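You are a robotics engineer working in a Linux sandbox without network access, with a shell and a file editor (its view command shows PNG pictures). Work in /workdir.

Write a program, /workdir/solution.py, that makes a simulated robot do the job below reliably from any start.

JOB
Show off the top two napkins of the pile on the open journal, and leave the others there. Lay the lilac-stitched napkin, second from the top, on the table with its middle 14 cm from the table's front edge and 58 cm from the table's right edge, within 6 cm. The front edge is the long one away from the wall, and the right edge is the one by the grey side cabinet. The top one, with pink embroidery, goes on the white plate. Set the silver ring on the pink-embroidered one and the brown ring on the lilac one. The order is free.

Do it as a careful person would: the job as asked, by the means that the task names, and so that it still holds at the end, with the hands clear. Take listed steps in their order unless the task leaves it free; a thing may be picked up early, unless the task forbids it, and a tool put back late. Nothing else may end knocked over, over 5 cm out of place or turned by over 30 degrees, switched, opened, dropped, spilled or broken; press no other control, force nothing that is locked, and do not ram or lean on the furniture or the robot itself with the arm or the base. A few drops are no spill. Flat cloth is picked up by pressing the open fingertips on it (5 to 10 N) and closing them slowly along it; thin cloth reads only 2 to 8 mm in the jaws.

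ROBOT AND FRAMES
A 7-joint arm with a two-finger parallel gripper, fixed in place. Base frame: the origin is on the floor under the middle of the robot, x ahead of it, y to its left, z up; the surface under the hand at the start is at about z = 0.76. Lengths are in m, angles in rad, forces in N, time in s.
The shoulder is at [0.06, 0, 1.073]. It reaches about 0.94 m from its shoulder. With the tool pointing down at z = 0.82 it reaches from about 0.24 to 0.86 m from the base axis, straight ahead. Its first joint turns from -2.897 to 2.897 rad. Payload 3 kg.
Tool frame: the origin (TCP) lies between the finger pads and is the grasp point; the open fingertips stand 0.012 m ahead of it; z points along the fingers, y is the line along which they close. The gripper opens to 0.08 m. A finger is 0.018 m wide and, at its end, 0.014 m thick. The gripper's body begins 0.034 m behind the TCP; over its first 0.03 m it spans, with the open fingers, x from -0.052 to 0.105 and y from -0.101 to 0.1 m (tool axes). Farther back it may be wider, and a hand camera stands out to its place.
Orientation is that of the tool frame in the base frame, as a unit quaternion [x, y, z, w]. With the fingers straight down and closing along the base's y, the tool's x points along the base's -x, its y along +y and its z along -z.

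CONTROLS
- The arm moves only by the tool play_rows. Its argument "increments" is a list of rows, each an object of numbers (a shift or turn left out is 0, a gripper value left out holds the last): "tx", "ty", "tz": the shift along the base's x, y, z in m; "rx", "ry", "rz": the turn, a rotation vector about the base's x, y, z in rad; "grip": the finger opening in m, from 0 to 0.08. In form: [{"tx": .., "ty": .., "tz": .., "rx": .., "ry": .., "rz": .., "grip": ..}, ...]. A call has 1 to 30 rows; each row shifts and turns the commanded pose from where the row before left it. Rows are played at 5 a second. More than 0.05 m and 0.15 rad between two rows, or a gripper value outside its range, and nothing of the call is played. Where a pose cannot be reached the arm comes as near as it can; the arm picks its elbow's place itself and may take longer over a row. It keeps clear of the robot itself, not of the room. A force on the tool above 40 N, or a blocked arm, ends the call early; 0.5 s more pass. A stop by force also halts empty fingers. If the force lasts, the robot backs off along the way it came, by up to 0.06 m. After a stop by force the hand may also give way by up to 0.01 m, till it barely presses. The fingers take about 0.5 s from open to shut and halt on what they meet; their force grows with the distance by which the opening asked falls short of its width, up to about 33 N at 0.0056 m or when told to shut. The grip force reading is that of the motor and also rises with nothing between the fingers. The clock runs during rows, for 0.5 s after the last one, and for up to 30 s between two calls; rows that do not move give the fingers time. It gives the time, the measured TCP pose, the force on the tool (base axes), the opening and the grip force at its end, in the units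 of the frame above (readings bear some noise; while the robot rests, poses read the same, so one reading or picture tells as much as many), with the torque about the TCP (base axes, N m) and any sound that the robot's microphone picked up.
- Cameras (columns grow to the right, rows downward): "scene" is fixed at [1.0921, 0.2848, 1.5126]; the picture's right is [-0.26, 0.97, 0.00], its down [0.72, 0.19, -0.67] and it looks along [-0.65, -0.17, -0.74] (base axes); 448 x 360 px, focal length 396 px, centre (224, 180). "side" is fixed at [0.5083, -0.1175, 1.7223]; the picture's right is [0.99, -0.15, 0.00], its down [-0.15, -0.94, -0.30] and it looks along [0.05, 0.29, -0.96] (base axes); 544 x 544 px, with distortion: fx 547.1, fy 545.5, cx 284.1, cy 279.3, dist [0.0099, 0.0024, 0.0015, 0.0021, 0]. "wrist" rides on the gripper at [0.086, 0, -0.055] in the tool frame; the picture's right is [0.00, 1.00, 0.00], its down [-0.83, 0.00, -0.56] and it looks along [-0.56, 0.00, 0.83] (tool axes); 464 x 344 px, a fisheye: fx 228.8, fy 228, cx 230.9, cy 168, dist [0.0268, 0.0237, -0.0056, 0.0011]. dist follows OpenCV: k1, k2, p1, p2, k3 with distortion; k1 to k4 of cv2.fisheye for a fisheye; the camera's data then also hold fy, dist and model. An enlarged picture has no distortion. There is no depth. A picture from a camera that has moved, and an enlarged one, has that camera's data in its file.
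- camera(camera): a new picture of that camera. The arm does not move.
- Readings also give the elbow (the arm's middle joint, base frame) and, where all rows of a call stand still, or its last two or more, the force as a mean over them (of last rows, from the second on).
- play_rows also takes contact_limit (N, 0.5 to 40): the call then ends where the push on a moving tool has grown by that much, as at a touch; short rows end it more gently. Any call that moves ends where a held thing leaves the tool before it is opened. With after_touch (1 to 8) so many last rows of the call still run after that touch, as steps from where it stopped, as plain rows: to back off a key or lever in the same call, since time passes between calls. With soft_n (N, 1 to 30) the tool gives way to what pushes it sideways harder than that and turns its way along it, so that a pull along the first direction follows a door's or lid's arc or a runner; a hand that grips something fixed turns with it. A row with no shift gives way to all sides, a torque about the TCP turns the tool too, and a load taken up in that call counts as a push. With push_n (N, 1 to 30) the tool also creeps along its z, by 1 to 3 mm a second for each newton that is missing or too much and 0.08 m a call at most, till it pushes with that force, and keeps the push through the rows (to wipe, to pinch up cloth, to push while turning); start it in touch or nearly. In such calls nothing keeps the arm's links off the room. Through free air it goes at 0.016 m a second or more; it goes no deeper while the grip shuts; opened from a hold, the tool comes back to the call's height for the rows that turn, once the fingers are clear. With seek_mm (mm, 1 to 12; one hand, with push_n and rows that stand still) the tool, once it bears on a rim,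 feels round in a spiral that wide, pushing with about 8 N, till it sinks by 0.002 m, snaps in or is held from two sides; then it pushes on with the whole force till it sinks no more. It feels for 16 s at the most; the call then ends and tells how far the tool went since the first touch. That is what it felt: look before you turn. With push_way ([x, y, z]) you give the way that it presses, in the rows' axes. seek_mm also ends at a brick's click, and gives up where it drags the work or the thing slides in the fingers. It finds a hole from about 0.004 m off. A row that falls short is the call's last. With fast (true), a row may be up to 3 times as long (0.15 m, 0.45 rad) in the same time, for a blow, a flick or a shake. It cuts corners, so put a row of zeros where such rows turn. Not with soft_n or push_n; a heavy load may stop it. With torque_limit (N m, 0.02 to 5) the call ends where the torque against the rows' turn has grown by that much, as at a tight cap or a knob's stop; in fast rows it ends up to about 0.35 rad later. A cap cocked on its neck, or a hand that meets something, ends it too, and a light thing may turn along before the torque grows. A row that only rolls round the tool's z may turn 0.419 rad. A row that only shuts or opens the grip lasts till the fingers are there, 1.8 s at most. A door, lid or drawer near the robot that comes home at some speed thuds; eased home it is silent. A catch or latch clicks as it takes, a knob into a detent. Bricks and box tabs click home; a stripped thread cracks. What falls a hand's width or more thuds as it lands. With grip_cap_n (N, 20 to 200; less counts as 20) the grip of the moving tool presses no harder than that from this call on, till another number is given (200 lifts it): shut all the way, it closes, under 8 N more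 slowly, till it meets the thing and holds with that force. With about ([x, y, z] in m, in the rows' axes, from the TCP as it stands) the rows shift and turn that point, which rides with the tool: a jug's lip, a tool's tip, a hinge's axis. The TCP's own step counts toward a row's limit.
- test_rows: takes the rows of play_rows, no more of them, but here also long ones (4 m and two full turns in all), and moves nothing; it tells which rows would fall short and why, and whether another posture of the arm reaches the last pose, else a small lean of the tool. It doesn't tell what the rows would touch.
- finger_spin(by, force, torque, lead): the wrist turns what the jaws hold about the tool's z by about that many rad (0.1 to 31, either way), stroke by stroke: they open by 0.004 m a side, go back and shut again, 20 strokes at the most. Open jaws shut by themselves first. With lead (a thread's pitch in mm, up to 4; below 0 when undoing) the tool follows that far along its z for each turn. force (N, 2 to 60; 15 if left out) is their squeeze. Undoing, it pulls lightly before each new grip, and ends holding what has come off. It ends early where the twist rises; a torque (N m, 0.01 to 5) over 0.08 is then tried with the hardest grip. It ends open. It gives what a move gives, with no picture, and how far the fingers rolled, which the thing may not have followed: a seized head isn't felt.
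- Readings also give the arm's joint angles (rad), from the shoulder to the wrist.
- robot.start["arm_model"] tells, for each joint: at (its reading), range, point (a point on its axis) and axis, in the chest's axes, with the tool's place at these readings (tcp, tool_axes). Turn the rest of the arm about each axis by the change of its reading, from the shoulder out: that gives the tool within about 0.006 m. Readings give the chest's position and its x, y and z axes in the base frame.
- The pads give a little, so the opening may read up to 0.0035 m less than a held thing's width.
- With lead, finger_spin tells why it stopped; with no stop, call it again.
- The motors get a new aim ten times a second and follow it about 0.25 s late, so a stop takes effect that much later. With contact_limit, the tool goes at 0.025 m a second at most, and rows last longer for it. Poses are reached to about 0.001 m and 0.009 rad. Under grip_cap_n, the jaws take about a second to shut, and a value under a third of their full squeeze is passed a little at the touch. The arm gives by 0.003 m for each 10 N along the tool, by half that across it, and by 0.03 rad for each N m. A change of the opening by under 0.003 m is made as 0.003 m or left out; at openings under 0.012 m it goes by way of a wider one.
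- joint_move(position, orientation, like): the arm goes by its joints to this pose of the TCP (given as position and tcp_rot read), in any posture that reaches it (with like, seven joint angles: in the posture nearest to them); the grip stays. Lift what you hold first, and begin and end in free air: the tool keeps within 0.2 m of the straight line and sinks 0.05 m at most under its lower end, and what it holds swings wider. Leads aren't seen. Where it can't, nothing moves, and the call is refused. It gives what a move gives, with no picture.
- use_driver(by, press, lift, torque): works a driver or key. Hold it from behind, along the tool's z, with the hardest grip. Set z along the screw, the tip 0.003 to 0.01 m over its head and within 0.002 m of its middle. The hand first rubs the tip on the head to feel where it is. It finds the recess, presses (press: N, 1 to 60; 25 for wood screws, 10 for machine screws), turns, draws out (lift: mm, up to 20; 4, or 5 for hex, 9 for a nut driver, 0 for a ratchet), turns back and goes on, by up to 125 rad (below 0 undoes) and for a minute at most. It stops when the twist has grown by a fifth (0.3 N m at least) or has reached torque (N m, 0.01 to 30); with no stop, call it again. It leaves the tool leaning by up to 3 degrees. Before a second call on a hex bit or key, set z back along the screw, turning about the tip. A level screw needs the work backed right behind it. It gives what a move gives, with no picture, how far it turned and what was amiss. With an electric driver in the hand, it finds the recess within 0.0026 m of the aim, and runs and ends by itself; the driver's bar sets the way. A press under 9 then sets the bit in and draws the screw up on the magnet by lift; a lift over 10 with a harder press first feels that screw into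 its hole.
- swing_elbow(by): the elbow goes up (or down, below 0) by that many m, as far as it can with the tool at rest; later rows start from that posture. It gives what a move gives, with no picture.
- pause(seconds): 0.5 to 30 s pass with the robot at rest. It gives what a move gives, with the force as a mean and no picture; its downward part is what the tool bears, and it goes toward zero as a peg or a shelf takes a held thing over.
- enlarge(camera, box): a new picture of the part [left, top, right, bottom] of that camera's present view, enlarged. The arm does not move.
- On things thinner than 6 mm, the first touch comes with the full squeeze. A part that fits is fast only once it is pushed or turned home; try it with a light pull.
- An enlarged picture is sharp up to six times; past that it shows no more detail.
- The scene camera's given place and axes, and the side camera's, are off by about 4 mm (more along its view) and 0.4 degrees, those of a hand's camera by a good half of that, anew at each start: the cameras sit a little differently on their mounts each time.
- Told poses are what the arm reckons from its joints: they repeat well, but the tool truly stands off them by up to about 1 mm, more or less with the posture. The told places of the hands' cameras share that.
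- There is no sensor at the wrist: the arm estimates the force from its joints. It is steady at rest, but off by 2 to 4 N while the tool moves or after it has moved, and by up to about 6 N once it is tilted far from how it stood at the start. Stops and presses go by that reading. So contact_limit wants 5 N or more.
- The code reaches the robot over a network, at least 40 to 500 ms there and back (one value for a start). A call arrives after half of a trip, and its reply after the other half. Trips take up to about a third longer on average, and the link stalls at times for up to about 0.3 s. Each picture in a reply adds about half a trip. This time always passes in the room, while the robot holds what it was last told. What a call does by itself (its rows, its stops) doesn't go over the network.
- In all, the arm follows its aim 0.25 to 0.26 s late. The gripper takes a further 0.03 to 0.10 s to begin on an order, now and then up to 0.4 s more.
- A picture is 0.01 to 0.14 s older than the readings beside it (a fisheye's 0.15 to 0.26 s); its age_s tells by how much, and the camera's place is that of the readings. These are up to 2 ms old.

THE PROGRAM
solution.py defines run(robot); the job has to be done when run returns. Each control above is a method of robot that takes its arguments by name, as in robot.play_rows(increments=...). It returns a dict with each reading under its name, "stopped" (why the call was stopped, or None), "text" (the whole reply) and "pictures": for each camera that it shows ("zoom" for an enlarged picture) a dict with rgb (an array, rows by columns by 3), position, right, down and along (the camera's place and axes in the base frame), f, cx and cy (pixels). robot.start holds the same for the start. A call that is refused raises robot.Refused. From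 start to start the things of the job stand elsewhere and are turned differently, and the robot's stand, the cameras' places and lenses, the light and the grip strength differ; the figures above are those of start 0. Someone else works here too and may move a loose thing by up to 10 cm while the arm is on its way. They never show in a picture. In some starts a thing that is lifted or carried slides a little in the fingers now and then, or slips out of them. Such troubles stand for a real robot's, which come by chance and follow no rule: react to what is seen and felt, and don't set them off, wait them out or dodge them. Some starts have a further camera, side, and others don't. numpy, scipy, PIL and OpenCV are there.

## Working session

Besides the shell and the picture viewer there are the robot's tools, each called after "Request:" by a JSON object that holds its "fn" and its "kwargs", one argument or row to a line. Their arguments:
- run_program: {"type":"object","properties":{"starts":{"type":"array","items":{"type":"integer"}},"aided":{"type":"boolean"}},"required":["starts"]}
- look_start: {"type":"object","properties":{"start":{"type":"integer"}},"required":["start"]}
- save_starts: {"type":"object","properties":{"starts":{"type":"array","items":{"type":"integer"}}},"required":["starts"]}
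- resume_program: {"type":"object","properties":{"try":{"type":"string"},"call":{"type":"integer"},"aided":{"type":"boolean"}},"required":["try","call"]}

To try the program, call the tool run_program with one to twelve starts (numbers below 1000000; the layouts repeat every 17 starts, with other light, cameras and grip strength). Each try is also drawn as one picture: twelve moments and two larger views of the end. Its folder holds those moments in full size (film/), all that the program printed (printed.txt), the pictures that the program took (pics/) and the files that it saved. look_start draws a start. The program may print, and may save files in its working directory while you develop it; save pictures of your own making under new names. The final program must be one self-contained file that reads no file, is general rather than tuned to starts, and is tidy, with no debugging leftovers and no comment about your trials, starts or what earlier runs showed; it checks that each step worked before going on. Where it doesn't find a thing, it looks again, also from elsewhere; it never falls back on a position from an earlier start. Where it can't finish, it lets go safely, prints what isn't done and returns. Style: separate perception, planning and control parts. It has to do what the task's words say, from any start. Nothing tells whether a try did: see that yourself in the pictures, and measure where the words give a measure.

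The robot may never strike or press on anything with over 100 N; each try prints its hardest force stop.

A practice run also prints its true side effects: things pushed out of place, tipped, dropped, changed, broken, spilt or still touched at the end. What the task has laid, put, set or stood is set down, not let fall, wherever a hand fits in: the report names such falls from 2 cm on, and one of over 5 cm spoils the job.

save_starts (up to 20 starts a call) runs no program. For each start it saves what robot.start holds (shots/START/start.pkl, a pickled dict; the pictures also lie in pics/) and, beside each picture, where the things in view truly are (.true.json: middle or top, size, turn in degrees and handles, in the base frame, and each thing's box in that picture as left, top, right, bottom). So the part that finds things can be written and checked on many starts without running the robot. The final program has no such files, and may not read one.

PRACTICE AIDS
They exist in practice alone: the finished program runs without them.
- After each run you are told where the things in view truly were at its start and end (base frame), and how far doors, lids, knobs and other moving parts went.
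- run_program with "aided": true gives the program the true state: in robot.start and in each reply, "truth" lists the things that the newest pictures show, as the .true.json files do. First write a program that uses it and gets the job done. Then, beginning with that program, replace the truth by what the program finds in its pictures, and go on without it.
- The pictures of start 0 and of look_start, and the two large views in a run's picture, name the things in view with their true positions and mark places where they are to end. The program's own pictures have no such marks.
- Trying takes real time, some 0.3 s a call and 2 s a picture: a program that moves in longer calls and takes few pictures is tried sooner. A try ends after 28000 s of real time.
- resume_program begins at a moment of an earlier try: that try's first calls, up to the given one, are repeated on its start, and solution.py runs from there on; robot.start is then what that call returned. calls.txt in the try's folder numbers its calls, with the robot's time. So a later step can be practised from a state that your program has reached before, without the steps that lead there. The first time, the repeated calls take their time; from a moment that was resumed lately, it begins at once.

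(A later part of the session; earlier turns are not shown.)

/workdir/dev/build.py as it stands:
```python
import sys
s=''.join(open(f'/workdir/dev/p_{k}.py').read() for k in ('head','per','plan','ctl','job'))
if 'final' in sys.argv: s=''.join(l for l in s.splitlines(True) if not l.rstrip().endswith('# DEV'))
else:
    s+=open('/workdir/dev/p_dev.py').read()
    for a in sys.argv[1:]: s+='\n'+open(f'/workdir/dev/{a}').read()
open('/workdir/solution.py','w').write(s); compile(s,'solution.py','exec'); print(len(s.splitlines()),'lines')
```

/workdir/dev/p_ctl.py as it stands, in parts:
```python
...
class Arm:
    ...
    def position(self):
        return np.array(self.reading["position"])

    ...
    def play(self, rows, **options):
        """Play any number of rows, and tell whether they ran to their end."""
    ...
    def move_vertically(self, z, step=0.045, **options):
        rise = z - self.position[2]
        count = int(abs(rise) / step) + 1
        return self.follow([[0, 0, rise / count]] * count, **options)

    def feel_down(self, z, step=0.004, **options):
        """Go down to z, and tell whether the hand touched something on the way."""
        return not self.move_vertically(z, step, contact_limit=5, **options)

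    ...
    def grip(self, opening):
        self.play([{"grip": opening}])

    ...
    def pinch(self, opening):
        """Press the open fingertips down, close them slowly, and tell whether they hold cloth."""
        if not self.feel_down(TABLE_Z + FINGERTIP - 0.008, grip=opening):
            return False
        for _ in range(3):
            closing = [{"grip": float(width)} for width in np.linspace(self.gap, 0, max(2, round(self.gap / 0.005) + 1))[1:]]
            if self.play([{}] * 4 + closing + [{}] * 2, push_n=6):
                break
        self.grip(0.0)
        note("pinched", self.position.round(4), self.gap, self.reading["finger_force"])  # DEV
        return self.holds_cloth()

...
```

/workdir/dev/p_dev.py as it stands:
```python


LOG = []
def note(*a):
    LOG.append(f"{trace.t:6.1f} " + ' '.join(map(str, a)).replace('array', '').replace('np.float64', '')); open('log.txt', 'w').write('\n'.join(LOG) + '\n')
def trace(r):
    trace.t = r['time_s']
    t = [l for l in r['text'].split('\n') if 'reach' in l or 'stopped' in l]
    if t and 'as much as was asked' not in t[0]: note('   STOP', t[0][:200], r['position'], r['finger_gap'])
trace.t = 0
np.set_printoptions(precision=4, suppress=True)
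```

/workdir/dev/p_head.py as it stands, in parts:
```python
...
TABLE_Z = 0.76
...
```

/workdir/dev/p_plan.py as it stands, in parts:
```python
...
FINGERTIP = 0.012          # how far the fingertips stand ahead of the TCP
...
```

```bash
cd /workdir; for s in 11 207; do echo == $s; grep -v circle runs/011_start$s/log.txt | cut -c1-200; done; echo; grep -h "pinched\|pile {" runs/011_start{1,206}/log.txt
```

```text
== 11
  16.7 stock Table(corner=([ 0.26, -0.15]), turn=(0.0)) [0.348 0.012] {'silver': ([0.483 , 0.2775]), 'brown': ([0.297, 0.348])}
  25.1 square 0.97 [0.05 0.1  0.63 0.16]
  25.1 napkin pink [0.744 0.164] Napkin(middle=([0.7104, 0.1504]), piled=True, corner=([0.6241, 0.1496]))
  25.1 rings {}
  30.6 plate (0.9625178575515747, ([0.35 , 0.012]))
  33.1 rings {}
  38.5 corner 0.91
  43.5 corner 0.92
  43.5 mount [-0.2  0.6]
  46.9 corner 0.89
  46.9 corner at [0.6211 0.1506] hover [-1.2 -0.4]
  61.5 pinched [0.6407 0.151  0.7955] 0.0041 12.0
  71.0 plate (0.6529609560966492, ([0.351, 0.013]))
  87.5    patch 0.21 0.95
  87.5 napkin pink [0.348 0.019] Napkin(middle=([0.3581, 0.0208]), piled=False, corner=None)
  87.5 rings {}
  90.4 plate (0.9569829702377319, ([0.35 , 0.013]))
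  94.2 rings {'silver': ([0.492, 0.278])}
 103.2 ring gap [0.4926 0.2782 0.7787] 0.045 33.0
 111.5 ring down [0.3583 0.0218 0.787 ] 0.045 [0.6, -1.9, 2.9]
 117.8    patch 0.21 1.04
 117.8 napkin pink [0.358 0.021] Napkin(middle=([0.3575, 0.0128]), piled=False, corner=None)
 117.8 rings {'silver': ([0.355, 0.022])}
 120.8 plate (0.9571543335914612, ([0.35 , 0.013]))
 125.0 square 0.85 [0.21 0.6  0.17 0.02]
 125.0 napkin lilac [0.71 0.15] Napkin(middle=([0.7352, 0.1712]), piled=True, corner=([0.6491, 0.1757]))
 125.0 rings {}
 130.7 rings {'brown': ([0.297, 0.35 ])}
 135.7 corner 0.96
 138.9 corner 0.95
 138.9 corner at [0.6503 0.1761] hover [-0.4  0. ]
 143.9    STOP stopped in row 6: the force on the tool passed its limit at 40 N (the readings are from after the stop); the commanded pose is now the measured one [0.669, 0.1751, 0.7955] 0.0499
 145.8    STOP stopped in row 5: the force on the tool passed its limit at 40 N (the readings are from after the stop); the commanded pose is now the measured one [0.669, 0.1754, 0.7955] 0.0448
 147.7    STOP stopped in row 5: the force on the tool passed its limit at 40 N (the readings are from after the stop); the commanded pose is now the measured one [0.6692, 0.1754, 0.7955] 0.04
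 153.4 pinched [0.6692 0.1753 0.7956] 0.004 13.4
 174.6    patch 0.7 0.86
 174.6 napkin lilac [0.404 0.436] Napkin(middle=([0.3986, 0.4279]), piled=False, corner=None)
 174.6 rings {'brown': ([0.3 , 0.35])}
 178.1 rings {'brown': ([0.296, 0.349])}
 187.5 ring gap [0.296  0.3489 0.7791] 0.0452 33.6
 194.5 ring down [0.3998 0.4285 0.7825] 0.0452 [0.3, -2.3, 3.1]
 201.1    patch 0.7 0.88
 201.1 napkin lilac [0.399 0.428] Napkin(middle=([0.3899, 0.4321]), piled=False, corner=None)
 201.1 rings {'brown': ([0.398, 0.425])}
 206.2    patch 0.21 1.01
 206.2 napkin pink [0.358 0.013] Napkin(middle=([0.3574, 0.013 ]), piled=False, corner=None)
 206.2 rings {'silver': ([0.355, 0.022])}
 209.1 plate (0.9563946723937988, ([0.35 , 0.013]))
 213.5 pile {'pink': 0, 'lilac': 0, 'blue': 213, 'green': 406, 'yellow': 334}
== 207
  12.4 stock Table(corner=([ 0.2658, -0.1941]), turn=(0.004363323129985824)) [ 0.402 -0.027] {'silver': ([0.384, 0.177]), 'brown': ([0.5115, 0.243 ])}
  21.1 square 0.93 [0.   0.11 0.63 0.1 ]
  21.1 napkin pink [0.736 0.088] Napkin(middle=([0.712 , 0.1008]), piled=True, corner=([0.6258, 0.0985]))
  21.1 rings {}
  25.2 plate (0.9426931738853455, ([ 0.403, -0.025]))
  26.9 rings {}
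  30.9 corner 0.93
  34.8 corner 0.93
  34.8 mount [3.8 1.1]
  37.0 corner 0.89
  37.0 corner at [0.62   0.1007] hover [-4.4 -0.4]
  49.4 pinched [0.6394 0.1012 0.7954] 0.0031 28.2
  56.0 plate (0.7028300762176514, ([ 0.402, -0.023]))
  68.3    patch 0.21 0.92
  68.3 napkin pink [ 0.406 -0.016] Napkin(middle=([ 0.4064, -0.0176]), piled=False, corner=None)
  68.3 rings {}
  70.2 plate (0.9448898434638977, ([ 0.399, -0.024]))
  72.8 rings {'silver': ([0.383, 0.17 ]), 'brown': ([0.505, 0.244])}
  80.2 ring gap [0.3825 0.1707 0.7793] 0.0449 27.9
  86.8 ring down [ 0.4067 -0.0172  0.7867] 0.0441 [2.9, 1.4, 1.1]
  92.2    patch 0.21 0.94
  92.2 napkin pink [ 0.406 -0.018] Napkin(middle=([ 0.4089, -0.0309]), piled=False, corner=None)
  92.2 rings {'silver': ([ 0.408, -0.018])}
  94.0 plate (0.9405325651168823, ([ 0.399, -0.023]))
  98.6 square 0.57 [0.21 0.6  0.15 0.  ]
  98.6 napkin lilac [0.712 0.101] Napkin(middle=([0.7328, 0.12  ]), piled=True, corner=([0.6466, 0.123 ]))
  98.6 rings {}
 103.2 rings {}
 106.8 corner 0.96
 109.0 corner 0.95
 109.0 corner at [0.6486 0.1254] hover [-3.6  0.4]
 113.5    STOP stopped in row 9: the force on the tool passed its limit at 40 N (the readings are from after the stop); the commanded pose is now the measured one [0.6681, 0.1254, 0.7954] 0.0339
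 122.5 pinched [0.6688 0.1249 0.7955] 0.0043 4.8
 141.3    patch 0.7 0.86
 141.3 napkin lilac [0.407 0.391] Napkin(middle=([0.3991, 0.3805]), piled=False, corner=None)
 141.3 rings {}
 143.8 rings {'brown': ([0.508, 0.247])}
 150.9 ring gap [0.5082 0.247  0.7783] 0.0441 28.0
 157.6 ring down [0.3994 0.3814 0.7804] 0.0441 [1.2, 2.7, -0.8]
 163.1    patch 0.7 0.91
 163.1 napkin lilac [0.399 0.381] Napkin(middle=([0.3882, 0.3872]), piled=False, corner=None)
 163.1 rings {'brown': ([0.397, 0.379])}
 167.1    patch 0.21 0.93
 167.1 napkin pink [ 0.409 -0.031] Napkin(middle=([ 0.4089, -0.0315]), piled=False, corner=None)
 167.1 rings {'silver': ([ 0.408, -0.018])}
 168.9 plate (0.9453623294830322, ([ 0.399, -0.024]))
 172.4 pile {'pink': 0, 'lilac': 8, 'blue': 213, 'green': 425, 'yellow': 344}

  47.9 pinched [0.6394 0.1505 0.7959] 0.0038 21.9
 174.5 pinched [0.6673 0.1738 0.7957] 0.0038 22.0
 225.9 pile {'pink': 0, 'lilac': 4, 'blue': 220, 'green': 435, 'yellow': 371}
  58.4 pinched [0.6887 0.1493 0.7955] 0.0029 39.1
 180.9 pinched [0.7183 0.173  0.7955] 0.0042 7.7
 251.3 pile {'pink': 0, 'lilac': 0, 'blue': 243, 'green': 448, 'yellow': 349}
```

```bash
cd /workdir; awk '{print substr($0,1,330)}' runs/011_start11/calls.txt | sed -n 92,104p; grep -n "push" runs/011_start11/calls.txt | cut -c1-100
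```

```text
92 138.9 s play_rows
93 139.2 s camera
94 142.0 s play_rows
95 143.9 s play_rows
96 145.8 s play_rows
97 147.7 s play_rows
98 153.4 s play_rows
99 155.2 s play_rows
100 157.2 s play_rows
101 160.6 s play_rows
102 161.9 s play_rows
103 164.9 s play_rows
104 167.4 s play_rows
```

```bash
cd /workdir; cat > dev/x2.py <<'E'
def run(robot):
    arm = Arm(robot)
    def show(tag): print(tag, arm.reading['time_s'], arm.reading['position'], arm.reading['contact_force'], arm.reading['torque'], arm.gap, arm.reading['finger_force'], arm.reading['stopped'])
    show('start')
    arm.feel_down(TABLE_Z + FINGERTIP - 0.008, grip=0.06); show('touch'); print(arm.reading['text'][:400])
    for _ in range(5):
        closing = [{"grip": float(width)} for width in np.linspace(arm.gap, 0, max(2, round(arm.gap / 0.005) + 1))[1:]]
        ok = arm.play([{}] * 4 + closing + [{}] * 2, push_n=6); show('close'); print(arm.reading['text'][:300])
        if ok: break
E
python3 dev/build.py x2.py
```

```text
1019 lines
```

Request:
{"fn": "resume_program", "kwargs": {
  "try": "011_start11",
  "call": 93
}}

```text
start 11: the program ran to its end; ended at 154 s after 6 calls; force stops 4, the hardest at 40 N; side effects: journal is still touched; napkin lilac is still touched; picture: runs/012_start11/film.png
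truly, at the start (base frame, m): pink stitched napkin middle [0.707, 0.151, 0.791], its own corners [[0.62, 0.151, 0.783], [0.623, 0.147, 0.785], [0.626, 0.149, 0.786], [0.624, 0.152, 0.786]], 27% lying open; white plate middle [0.351, 0.013, 0.768], turned 105.0 degrees; lilac stitched napkin middle [0.734, 0.173, 0.79], its own corners [[0.742, 0.259, 0.789], [0.737, 0.257, 0.79], [0.74, 0.254, 0.791], [0.742, 0.255, 0.791]], 27% lying open; table front strip top [0.395, 0.63, 0.76], turned -90.0 degrees; napkin ring middle [0.492, 0.278, 0.774], turned 54.0 degrees; napkin ring middle [0.296, 0.349, 0.774], turned -27.0 degrees; left clip lever middle [0.612, 0.448, 0.788], turned to -1.4 degrees (shut -29.0, open 20.0); binder clip middle [0.599, 0.456, 0.78], turned -123.0 degrees; napkin box lid middle [0.75, 0.393, 0.808], turned to -0.0 degrees (shut 0.0, open 150.0)
truly, at the end (base frame, m): pink stitched napkin middle [0.354, 0.005, 0.77], its own corners [[0.406, -0.058, 0.776], [0.407, -0.052, 0.78], [0.404, -0.051, 0.787], [0.399, -0.053, 0.792]], 25% lying open; white plate middle [0.351, 0.013, 0.768], turned 105.0 degrees; lilac stitched napkin middle [0.734, 0.173, 0.794], its own corners [[0.73, 0.25, 0.789], [0.727, 0.248, 0.79], [0.729, 0.246, 0.79], [0.731, 0.246, 0.791]], 22% lying open; table front strip top [0.395, 0.63, 0.76], turned -90.0 degrees; napkin ring middle [0.356, 0.02, 0.784], turned 25.0 degrees; napkin ring middle [0.296, 0.349, 0.774], turned -27.0 degrees; art journal middle [0.77, 0.167, 0.775], turned -90.0 degrees; yellow stitched napkin middle [0.766, 0.133, 0.788], its own corners [[0.733, 0.053, 0.783], [0.739, 0.054, 0.785], [0.737, 0.058, 0.786], [0.734, 0.058, 0.786]], 27% lying open; green stitched napkin middle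 [0.78, 0.211, 0.786], its own corners [[0.805, 0.294, 0.783], [0.799, 0.293, 0.785], [0.802, 0.289, 0.786], [0.804, 0.289, 0.786]], 27% lying open; right clip lever middle [0.615, 0.072, 0.788], turned to -0.7 degrees (shut -29.0, open 20.0); stained plastic board middle [0.777, 0.129, 0.767], turned -90.0 degrees; binder clip middle [0.603, 0.062, 0.78], turned -52.0 degrees; blue stitched napkin middle [0.817, 0.145, 0.784], its own corners [[0.901, 0.119, 0.783], [0.899, 0.125, 0.785], [0.895, 0.122, 0.786], [0.896, 0.12, 0.786]], 27% lying open; glass work board middle [0.816, 0.251, 0.764], turned -90.0 degrees; journal cover middle [0.771, 0.376, 0.776], turned to 0.0 degrees (shut 180.0, open 0.0); napkin box lid middle [0.751, 0.395, 0.808], turned to -0.0 degrees (shut 0.0, open 150.0)
truly, parts that move: left clip lever turns from -29 (shut) to 20 (open) degrees: -1.4 at the start, -1.4 to -1.4 on the way, -1.4 at the end; napkin box lid turns from 0 (shut) to 150 (open) degrees: -0 at the start, -0 to -0 on the way, -0 at the end; right clip lever turns from -29 (shut) to 20 (open) degrees: -1.3 at the start, -1.3 to -0.7 on the way, -0.7 at the end; journal cover turns from 180 (shut) to 0 (open) degrees: -0 at the start, -0 to -0 on the way, 0 at the end
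.175, 0.7955] [0.1, -1.6, 1.1] [0.14, 0.23, -0.1] 0.0499 0.0 stopped in row 6: the force on the tool passed its limit at 40 N (the readings are from after the stop); the commanded pose is now the measured one
time_s: 143.9
position: [0.6692, 0.175, 0.7955]
tcp_rot: [0.027, 1.0, -0.001, 0.0]
contact_force: [0.1, -1.6, 1.1]
mean force: [-1.78, -1.87, 5.65]
torque: [0.14, 0.23, -0.1]
finger_gap: 0.0499
finger_force: 0.0
joint angles: [1.206, 1.133, -1.077, 1.785, 1.183, 1.035, -0.305]
elbow: [0.236, 0.2569,
close 145.8 [0.6692, 0.1753, 0.7955] [0.5, -0.9, 1.7] [0.14, 0.44, -0.14] 0.0448 0.5 stopped in row 5: the force on the tool passed its limit at 40 N (the readings are from after the stop); the commanded pose is now the measured one
time_s: 145.8
position: [0.6692, 0.1753, 0.7955]
tcp_rot: [0.026, 1.0, -0.001, 0.0]
contact_force: [0.5, -0.9, 1.7]
mean force: [-1.31, -1.71, 5.92]
torque: [0.14, 0.44, -0.14]
finger_gap: 0.0448
finger_force: 0.5
joint angles: [1.204, 1.131, -1.075, 1.785, 1.182, 1.035, -0.305]
elbow: [0.236, 0.256
close 147.7 [0.6694, 0.1753, 0.7955] [-0.1, -0.4, 2.1] [-0.01, 0.37, -0.25] 0.04 0.1 stopped in row 5: the force on the tool passed its limit at 40 N (the readings are from after the stop); the commanded pose is now the measured one
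time_s: 147.7
position: [0.6694, 0.1753, 0.7955]
tcp_rot: [0.027, 1.0, -0.001, -0.001]
contact_force: [-0.1, -0.4, 2.1]
mean force: [-0.65, -1.21, 5.48]
torque: [-0.01, 0.37, -0.25]
finger_gap: 0.04
finger_force: 0.1
joint angles: [1.204, 1.129, -1.073, 1.784, 1.18, 1.035, -0.304]
elbow: [0.236, 0.2
close 151.6 [0.6692, 0.1751, 0.7955] [0.4, -1.1, 1.7] [0.05, 0.25, -0.07] 0.011 0.2 stopped in row 9: the force on the tool passed its limit at 40 N (the readings are from after the stop); the commanded pose is now the measured one
time_s: 151.6
position: [0.6692, 0.1751, 0.7955]
tcp_rot: [0.027, 1.0, 0.0, 0.0]
contact_force: [0.4, -1.1, 1.7]
mean force: [-1.1, -0.31, 6.0]
torque: [0.05, 0.25, -0.07]
finger_gap: 0.011
finger_force: 0.2
joint angles: [1.203, 1.126, -1.07, 1.787, 1.18, 1.03, -0.305]
elbow: [0.2362, 0.256, 1.1729
close 154.2 [0.6697, 0.176, 0.7956] [2.0, 1.0, 5.8] [0.02, 0.3, -0.11] 0.0038 24.1 None
time_s: 154.2
position: [0.6697, 0.176, 0.7956]
tcp_rot: [0.027, 1.0, 0.001, 0.001]
contact_force: [2.0, 1.0, 5.8]
mean force: [0.91, 0.13, 5.61]
torque: [0.02, 0.3, -0.11]
finger_gap: 0.0038
finger_force: 24.1
joint angles: [1.201, 1.126, -1.07, 1.784, 1.18, 1.028, -0.304]
elbow: [0.2369, 0.256, 1.
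```

```bash
cd /workdir; cat > dev/x2.py <<'E'
def run(robot):
    arm = Arm(robot)
    def show(tag): note(tag, arm.reading['position'], arm.reading['contact_force'], arm.gap, arm.reading['finger_force'], (arm.reading['stopped'] or '')[:20], arm.reading.get('elbow'))
    def trial(tag, widths, **o):
        arm.feel_down(TABLE_Z + FINGERTIP - 0.008, grip=0.06); show('touch')
        stops = 0
        if o: arm.play([{}] * 4, **o)
        for w in widths:
            stops += not arm.play([{"grip": float(w)}, {}], **o)
        show(f'{tag} stops {stops}')
        arm.move_vertically(arm.position[2] + 0.01); arm.grip(0.06)
    W = [0.055, 0.05, 0.045, 0.04]
    trial('push6', W, push_n=6)
    trial('push4', W, push_n=4)
    trial('push2', W, push_n=2)
    trial('none', W)
    trial('push6 fine', [0.0568, 0.0536, 0.0504, 0.0472, 0.044, 0.0408], push_n=6)
    trial('push6', W, push_n=6)
    arm.reading = robot.swing_elbow(by=0.2); show('swung')
    trial('push6 up', W, push_n=6)
    trial('push6 up', W, push_n=6)
E
python3 dev/build.py x2.py
```

```text
1031 lines
```

Request:
{"fn": "resume_program", "kwargs": {
  "try": "011_start11",
  "call": 93
}}

```text
start 11: the program ran to its end; ended at 244 s after 66 calls; force stops 2, the hardest at 40 N; side effects: napkin lilac is still touched; picture: runs/013_start11/film.png
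truly, at the start (base frame, m): pink stitched napkin middle [0.707, 0.151, 0.791], its own corners [[0.62, 0.151, 0.783], [0.623, 0.147, 0.785], [0.626, 0.149, 0.786], [0.624, 0.152, 0.786]], 27% lying open; white plate middle [0.351, 0.013, 0.768], turned 105.0 degrees; lilac stitched napkin middle [0.734, 0.173, 0.79], its own corners [[0.742, 0.259, 0.789], [0.737, 0.257, 0.79], [0.74, 0.254, 0.791], [0.742, 0.255, 0.791]], 27% lying open; table front strip top [0.395, 0.63, 0.76], turned -90.0 degrees; napkin ring middle [0.492, 0.278, 0.774], turned 54.0 degrees; napkin ring middle [0.296, 0.349, 0.774], turned -27.0 degrees; left clip lever middle [0.612, 0.448, 0.788], turned to -1.4 degrees (shut -29.0, open 20.0); binder clip middle [0.599, 0.456, 0.78], turned -123.0 degrees; napkin box lid middle [0.75, 0.393, 0.808], turned to -0.0 degrees (shut 0.0, open 150.0)
truly, at the end (base frame, m): pink stitched napkin middle [0.354, 0.005, 0.77], its own corners [[0.406, -0.058, 0.776], [0.407, -0.052, 0.78], [0.404, -0.051, 0.787], [0.399, -0.053, 0.792]], 25% lying open; white plate middle [0.351, 0.013, 0.768], turned 105.0 degrees; lilac stitched napkin middle [0.735, 0.172, 0.791], its own corners [[0.737, 0.258, 0.789], [0.732, 0.255, 0.79], [0.734, 0.252, 0.791], [0.736, 0.252, 0.791]], 26% lying open; napkin ring middle [0.356, 0.02, 0.784], turned 25.0 degrees; napkin ring middle [0.296, 0.349, 0.774], turned -27.0 degrees; art journal middle [0.772, 0.168, 0.775], turned -90.0 degrees; yellow stitched napkin middle [0.767, 0.134, 0.788], its own corners [[0.735, 0.053, 0.783], [0.74, 0.054, 0.785], [0.738, 0.058, 0.786], [0.736, 0.058, 0.786]], 27% lying open; right clip lever middle [0.618, 0.074, 0.788], turned to -1.3 degrees (shut -29.0, open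 20.0); green stitched napkin middle [0.78, 0.211, 0.786], its own corners [[0.805, 0.295, 0.783], [0.8, 0.293, 0.785], [0.802, 0.289, 0.786], [0.805, 0.29, 0.786]], 27% lying open; stained plastic board middle [0.779, 0.129, 0.767], turned -90.0 degrees; binder clip middle [0.606, 0.065, 0.78], turned -52.0 degrees; blue stitched napkin middle [0.819, 0.145, 0.785], its own corners [[0.903, 0.12, 0.783], [0.901, 0.126, 0.785], [0.897, 0.123, 0.786], [0.898, 0.121, 0.786]], 27% lying open; glass work board middle [0.817, 0.251, 0.764], turned -90.0 degrees; journal cover middle [0.773, 0.377, 0.776], turned to -0.0 degrees (shut 180.0, open 0.0); napkin box lid middle [0.753, 0.396, 0.808], turned to -0.0 degrees (shut 0.0, open 150.0); clear napkin box middle [0.757, 0.397, 0.795], turned -76.0 degrees
truly, parts that move: left clip lever turns from -29 (shut) to 20 (open) degrees: -1.4 at the start, -1.4 to -1.4 on the way, -1.4 at the end; napkin box lid turns from 0 (shut) to 150 (open) degrees: -0 at the start, -0 to -0 on the way, -0 at the end; right clip lever turns from -29 (shut) to 20 (open) degrees: -1.3 at the start, -1.3 to -0.7 on the way, -1.3 at the end; journal cover turns from 180 (shut) to 0 (open) degrees: -0 at the start, -0 to -0 on the way, -0 at the end
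```

```bash
cd /workdir; grep -v STOP runs/013_start11/log.txt
```

```text
 142.0 touch [0.6691, 0.1753, 0.7957] [-1.0, -1.9, 1.6] 0.0596 0.0 stopped in row 9: th [0.2359, 0.2572, 1.1709]
 149.2 push6 stops 0 [0.6699, 0.176, 0.7956] [-0.7, -1.5, 6.4] 0.04 0.0  [0.236, 0.2559, 1.172]
 153.0 touch [0.6691, 0.1759, 0.7956] [-0.6, -0.7, 1.2] 0.0599 0.0 stopped in row 4: th [0.236, 0.256, 1.174]
 159.8 push4 stops 0 [0.6692, 0.1757, 0.7955] [1.7, 0.3, 2.5] 0.0403 0.1  [0.2371, 0.2548, 1.174]
 163.8 touch [0.6695, 0.1749, 0.7955] [0.6, -1.5, 1.5] 0.0603 0.4 stopped in row 4: th [0.2381, 0.2541, 1.1759]
 170.9 push2 stops 0 [0.6691, 0.1751, 0.7954] [0.3, -1.0, 3.7] 0.0401 0.0  [0.2379, 0.2531, 1.177]
 174.8 touch [0.6687, 0.175, 0.7956] [-0.1, -0.4, 1.6] 0.0601 0.5 stopped in row 5: th [0.2381, 0.2519, 1.1788]
 189.4 none stops 0 [0.6692, 0.1752, 0.7959] [-0.3, -0.9, 0.4] 0.0403 0.1  [0.2381, 0.2519, 1.1801]
 193.3 touch [0.6691, 0.1753, 0.7958] [-1.0, -0.5, 1.0] 0.0603 0.1 stopped in row 4: th [0.239, 0.2511, 1.1811]
 203.1 push6 fine stops 0 [0.6702, 0.1754, 0.7956] [-0.4, -0.9, 5.7] 0.0396 0.9  [0.2401, 0.25, 1.1809]
 206.9 touch [0.6691, 0.1755, 0.7956] [0.5, -0.4, 2.0] 0.0603 0.1 stopped in row 4: th [0.24, 0.249, 1.1828]
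 213.8 push6 stops 1 [0.6693, 0.1759, 0.7955] [-0.5, -0.3, 5.5] 0.0398 0.1  [0.24, 0.249, 1.1828]
 215.9 swung [0.6695, 0.1754, 0.8037] [1.5, -1.4, 0.6] 0.0598 0.1  [0.296, 0.1049, 1.2729]
 219.5 touch [0.67, 0.1761, 0.7954] [2.3, -0.5, 0.9] 0.0598 0.1 stopped in row 4: th [0.299, 0.1061, 1.2681]
 226.3 push6 up stops 1 [0.6707, 0.1762, 0.7956] [-0.3, 0.7, 6.2] 0.0398 0.0  [0.2999, 0.106, 1.2679]
 230.1 touch [0.6707, 0.1762, 0.7955] [0.2, -2.5, 2.4] 0.0598 0.0 stopped in row 4: th [0.2997, 0.106, 1.2682]
 241.6 push6 up stops 0 [0.6708, 0.1759, 0.7955] [0.1, -2.1, 4.7] 0.0396 0.1  [0.2999, 0.105, 1.2679]
```

```bash
cd /workdir; python3 - <<'E'
def sub(f,a,b):
    s=open(f).read(); assert s.count(a)==1,(f,a,s.count(a)); open(f,'w').write(s.replace(a,b))
sub('dev/p_ctl.py','''        for _ in range(3):
            closing''','''        for _ in range(10):  # a stop by force ends a call, and the closing goes on from there
            closing''')
E
python3 dev/build.py
```

```text
1009 lines
```

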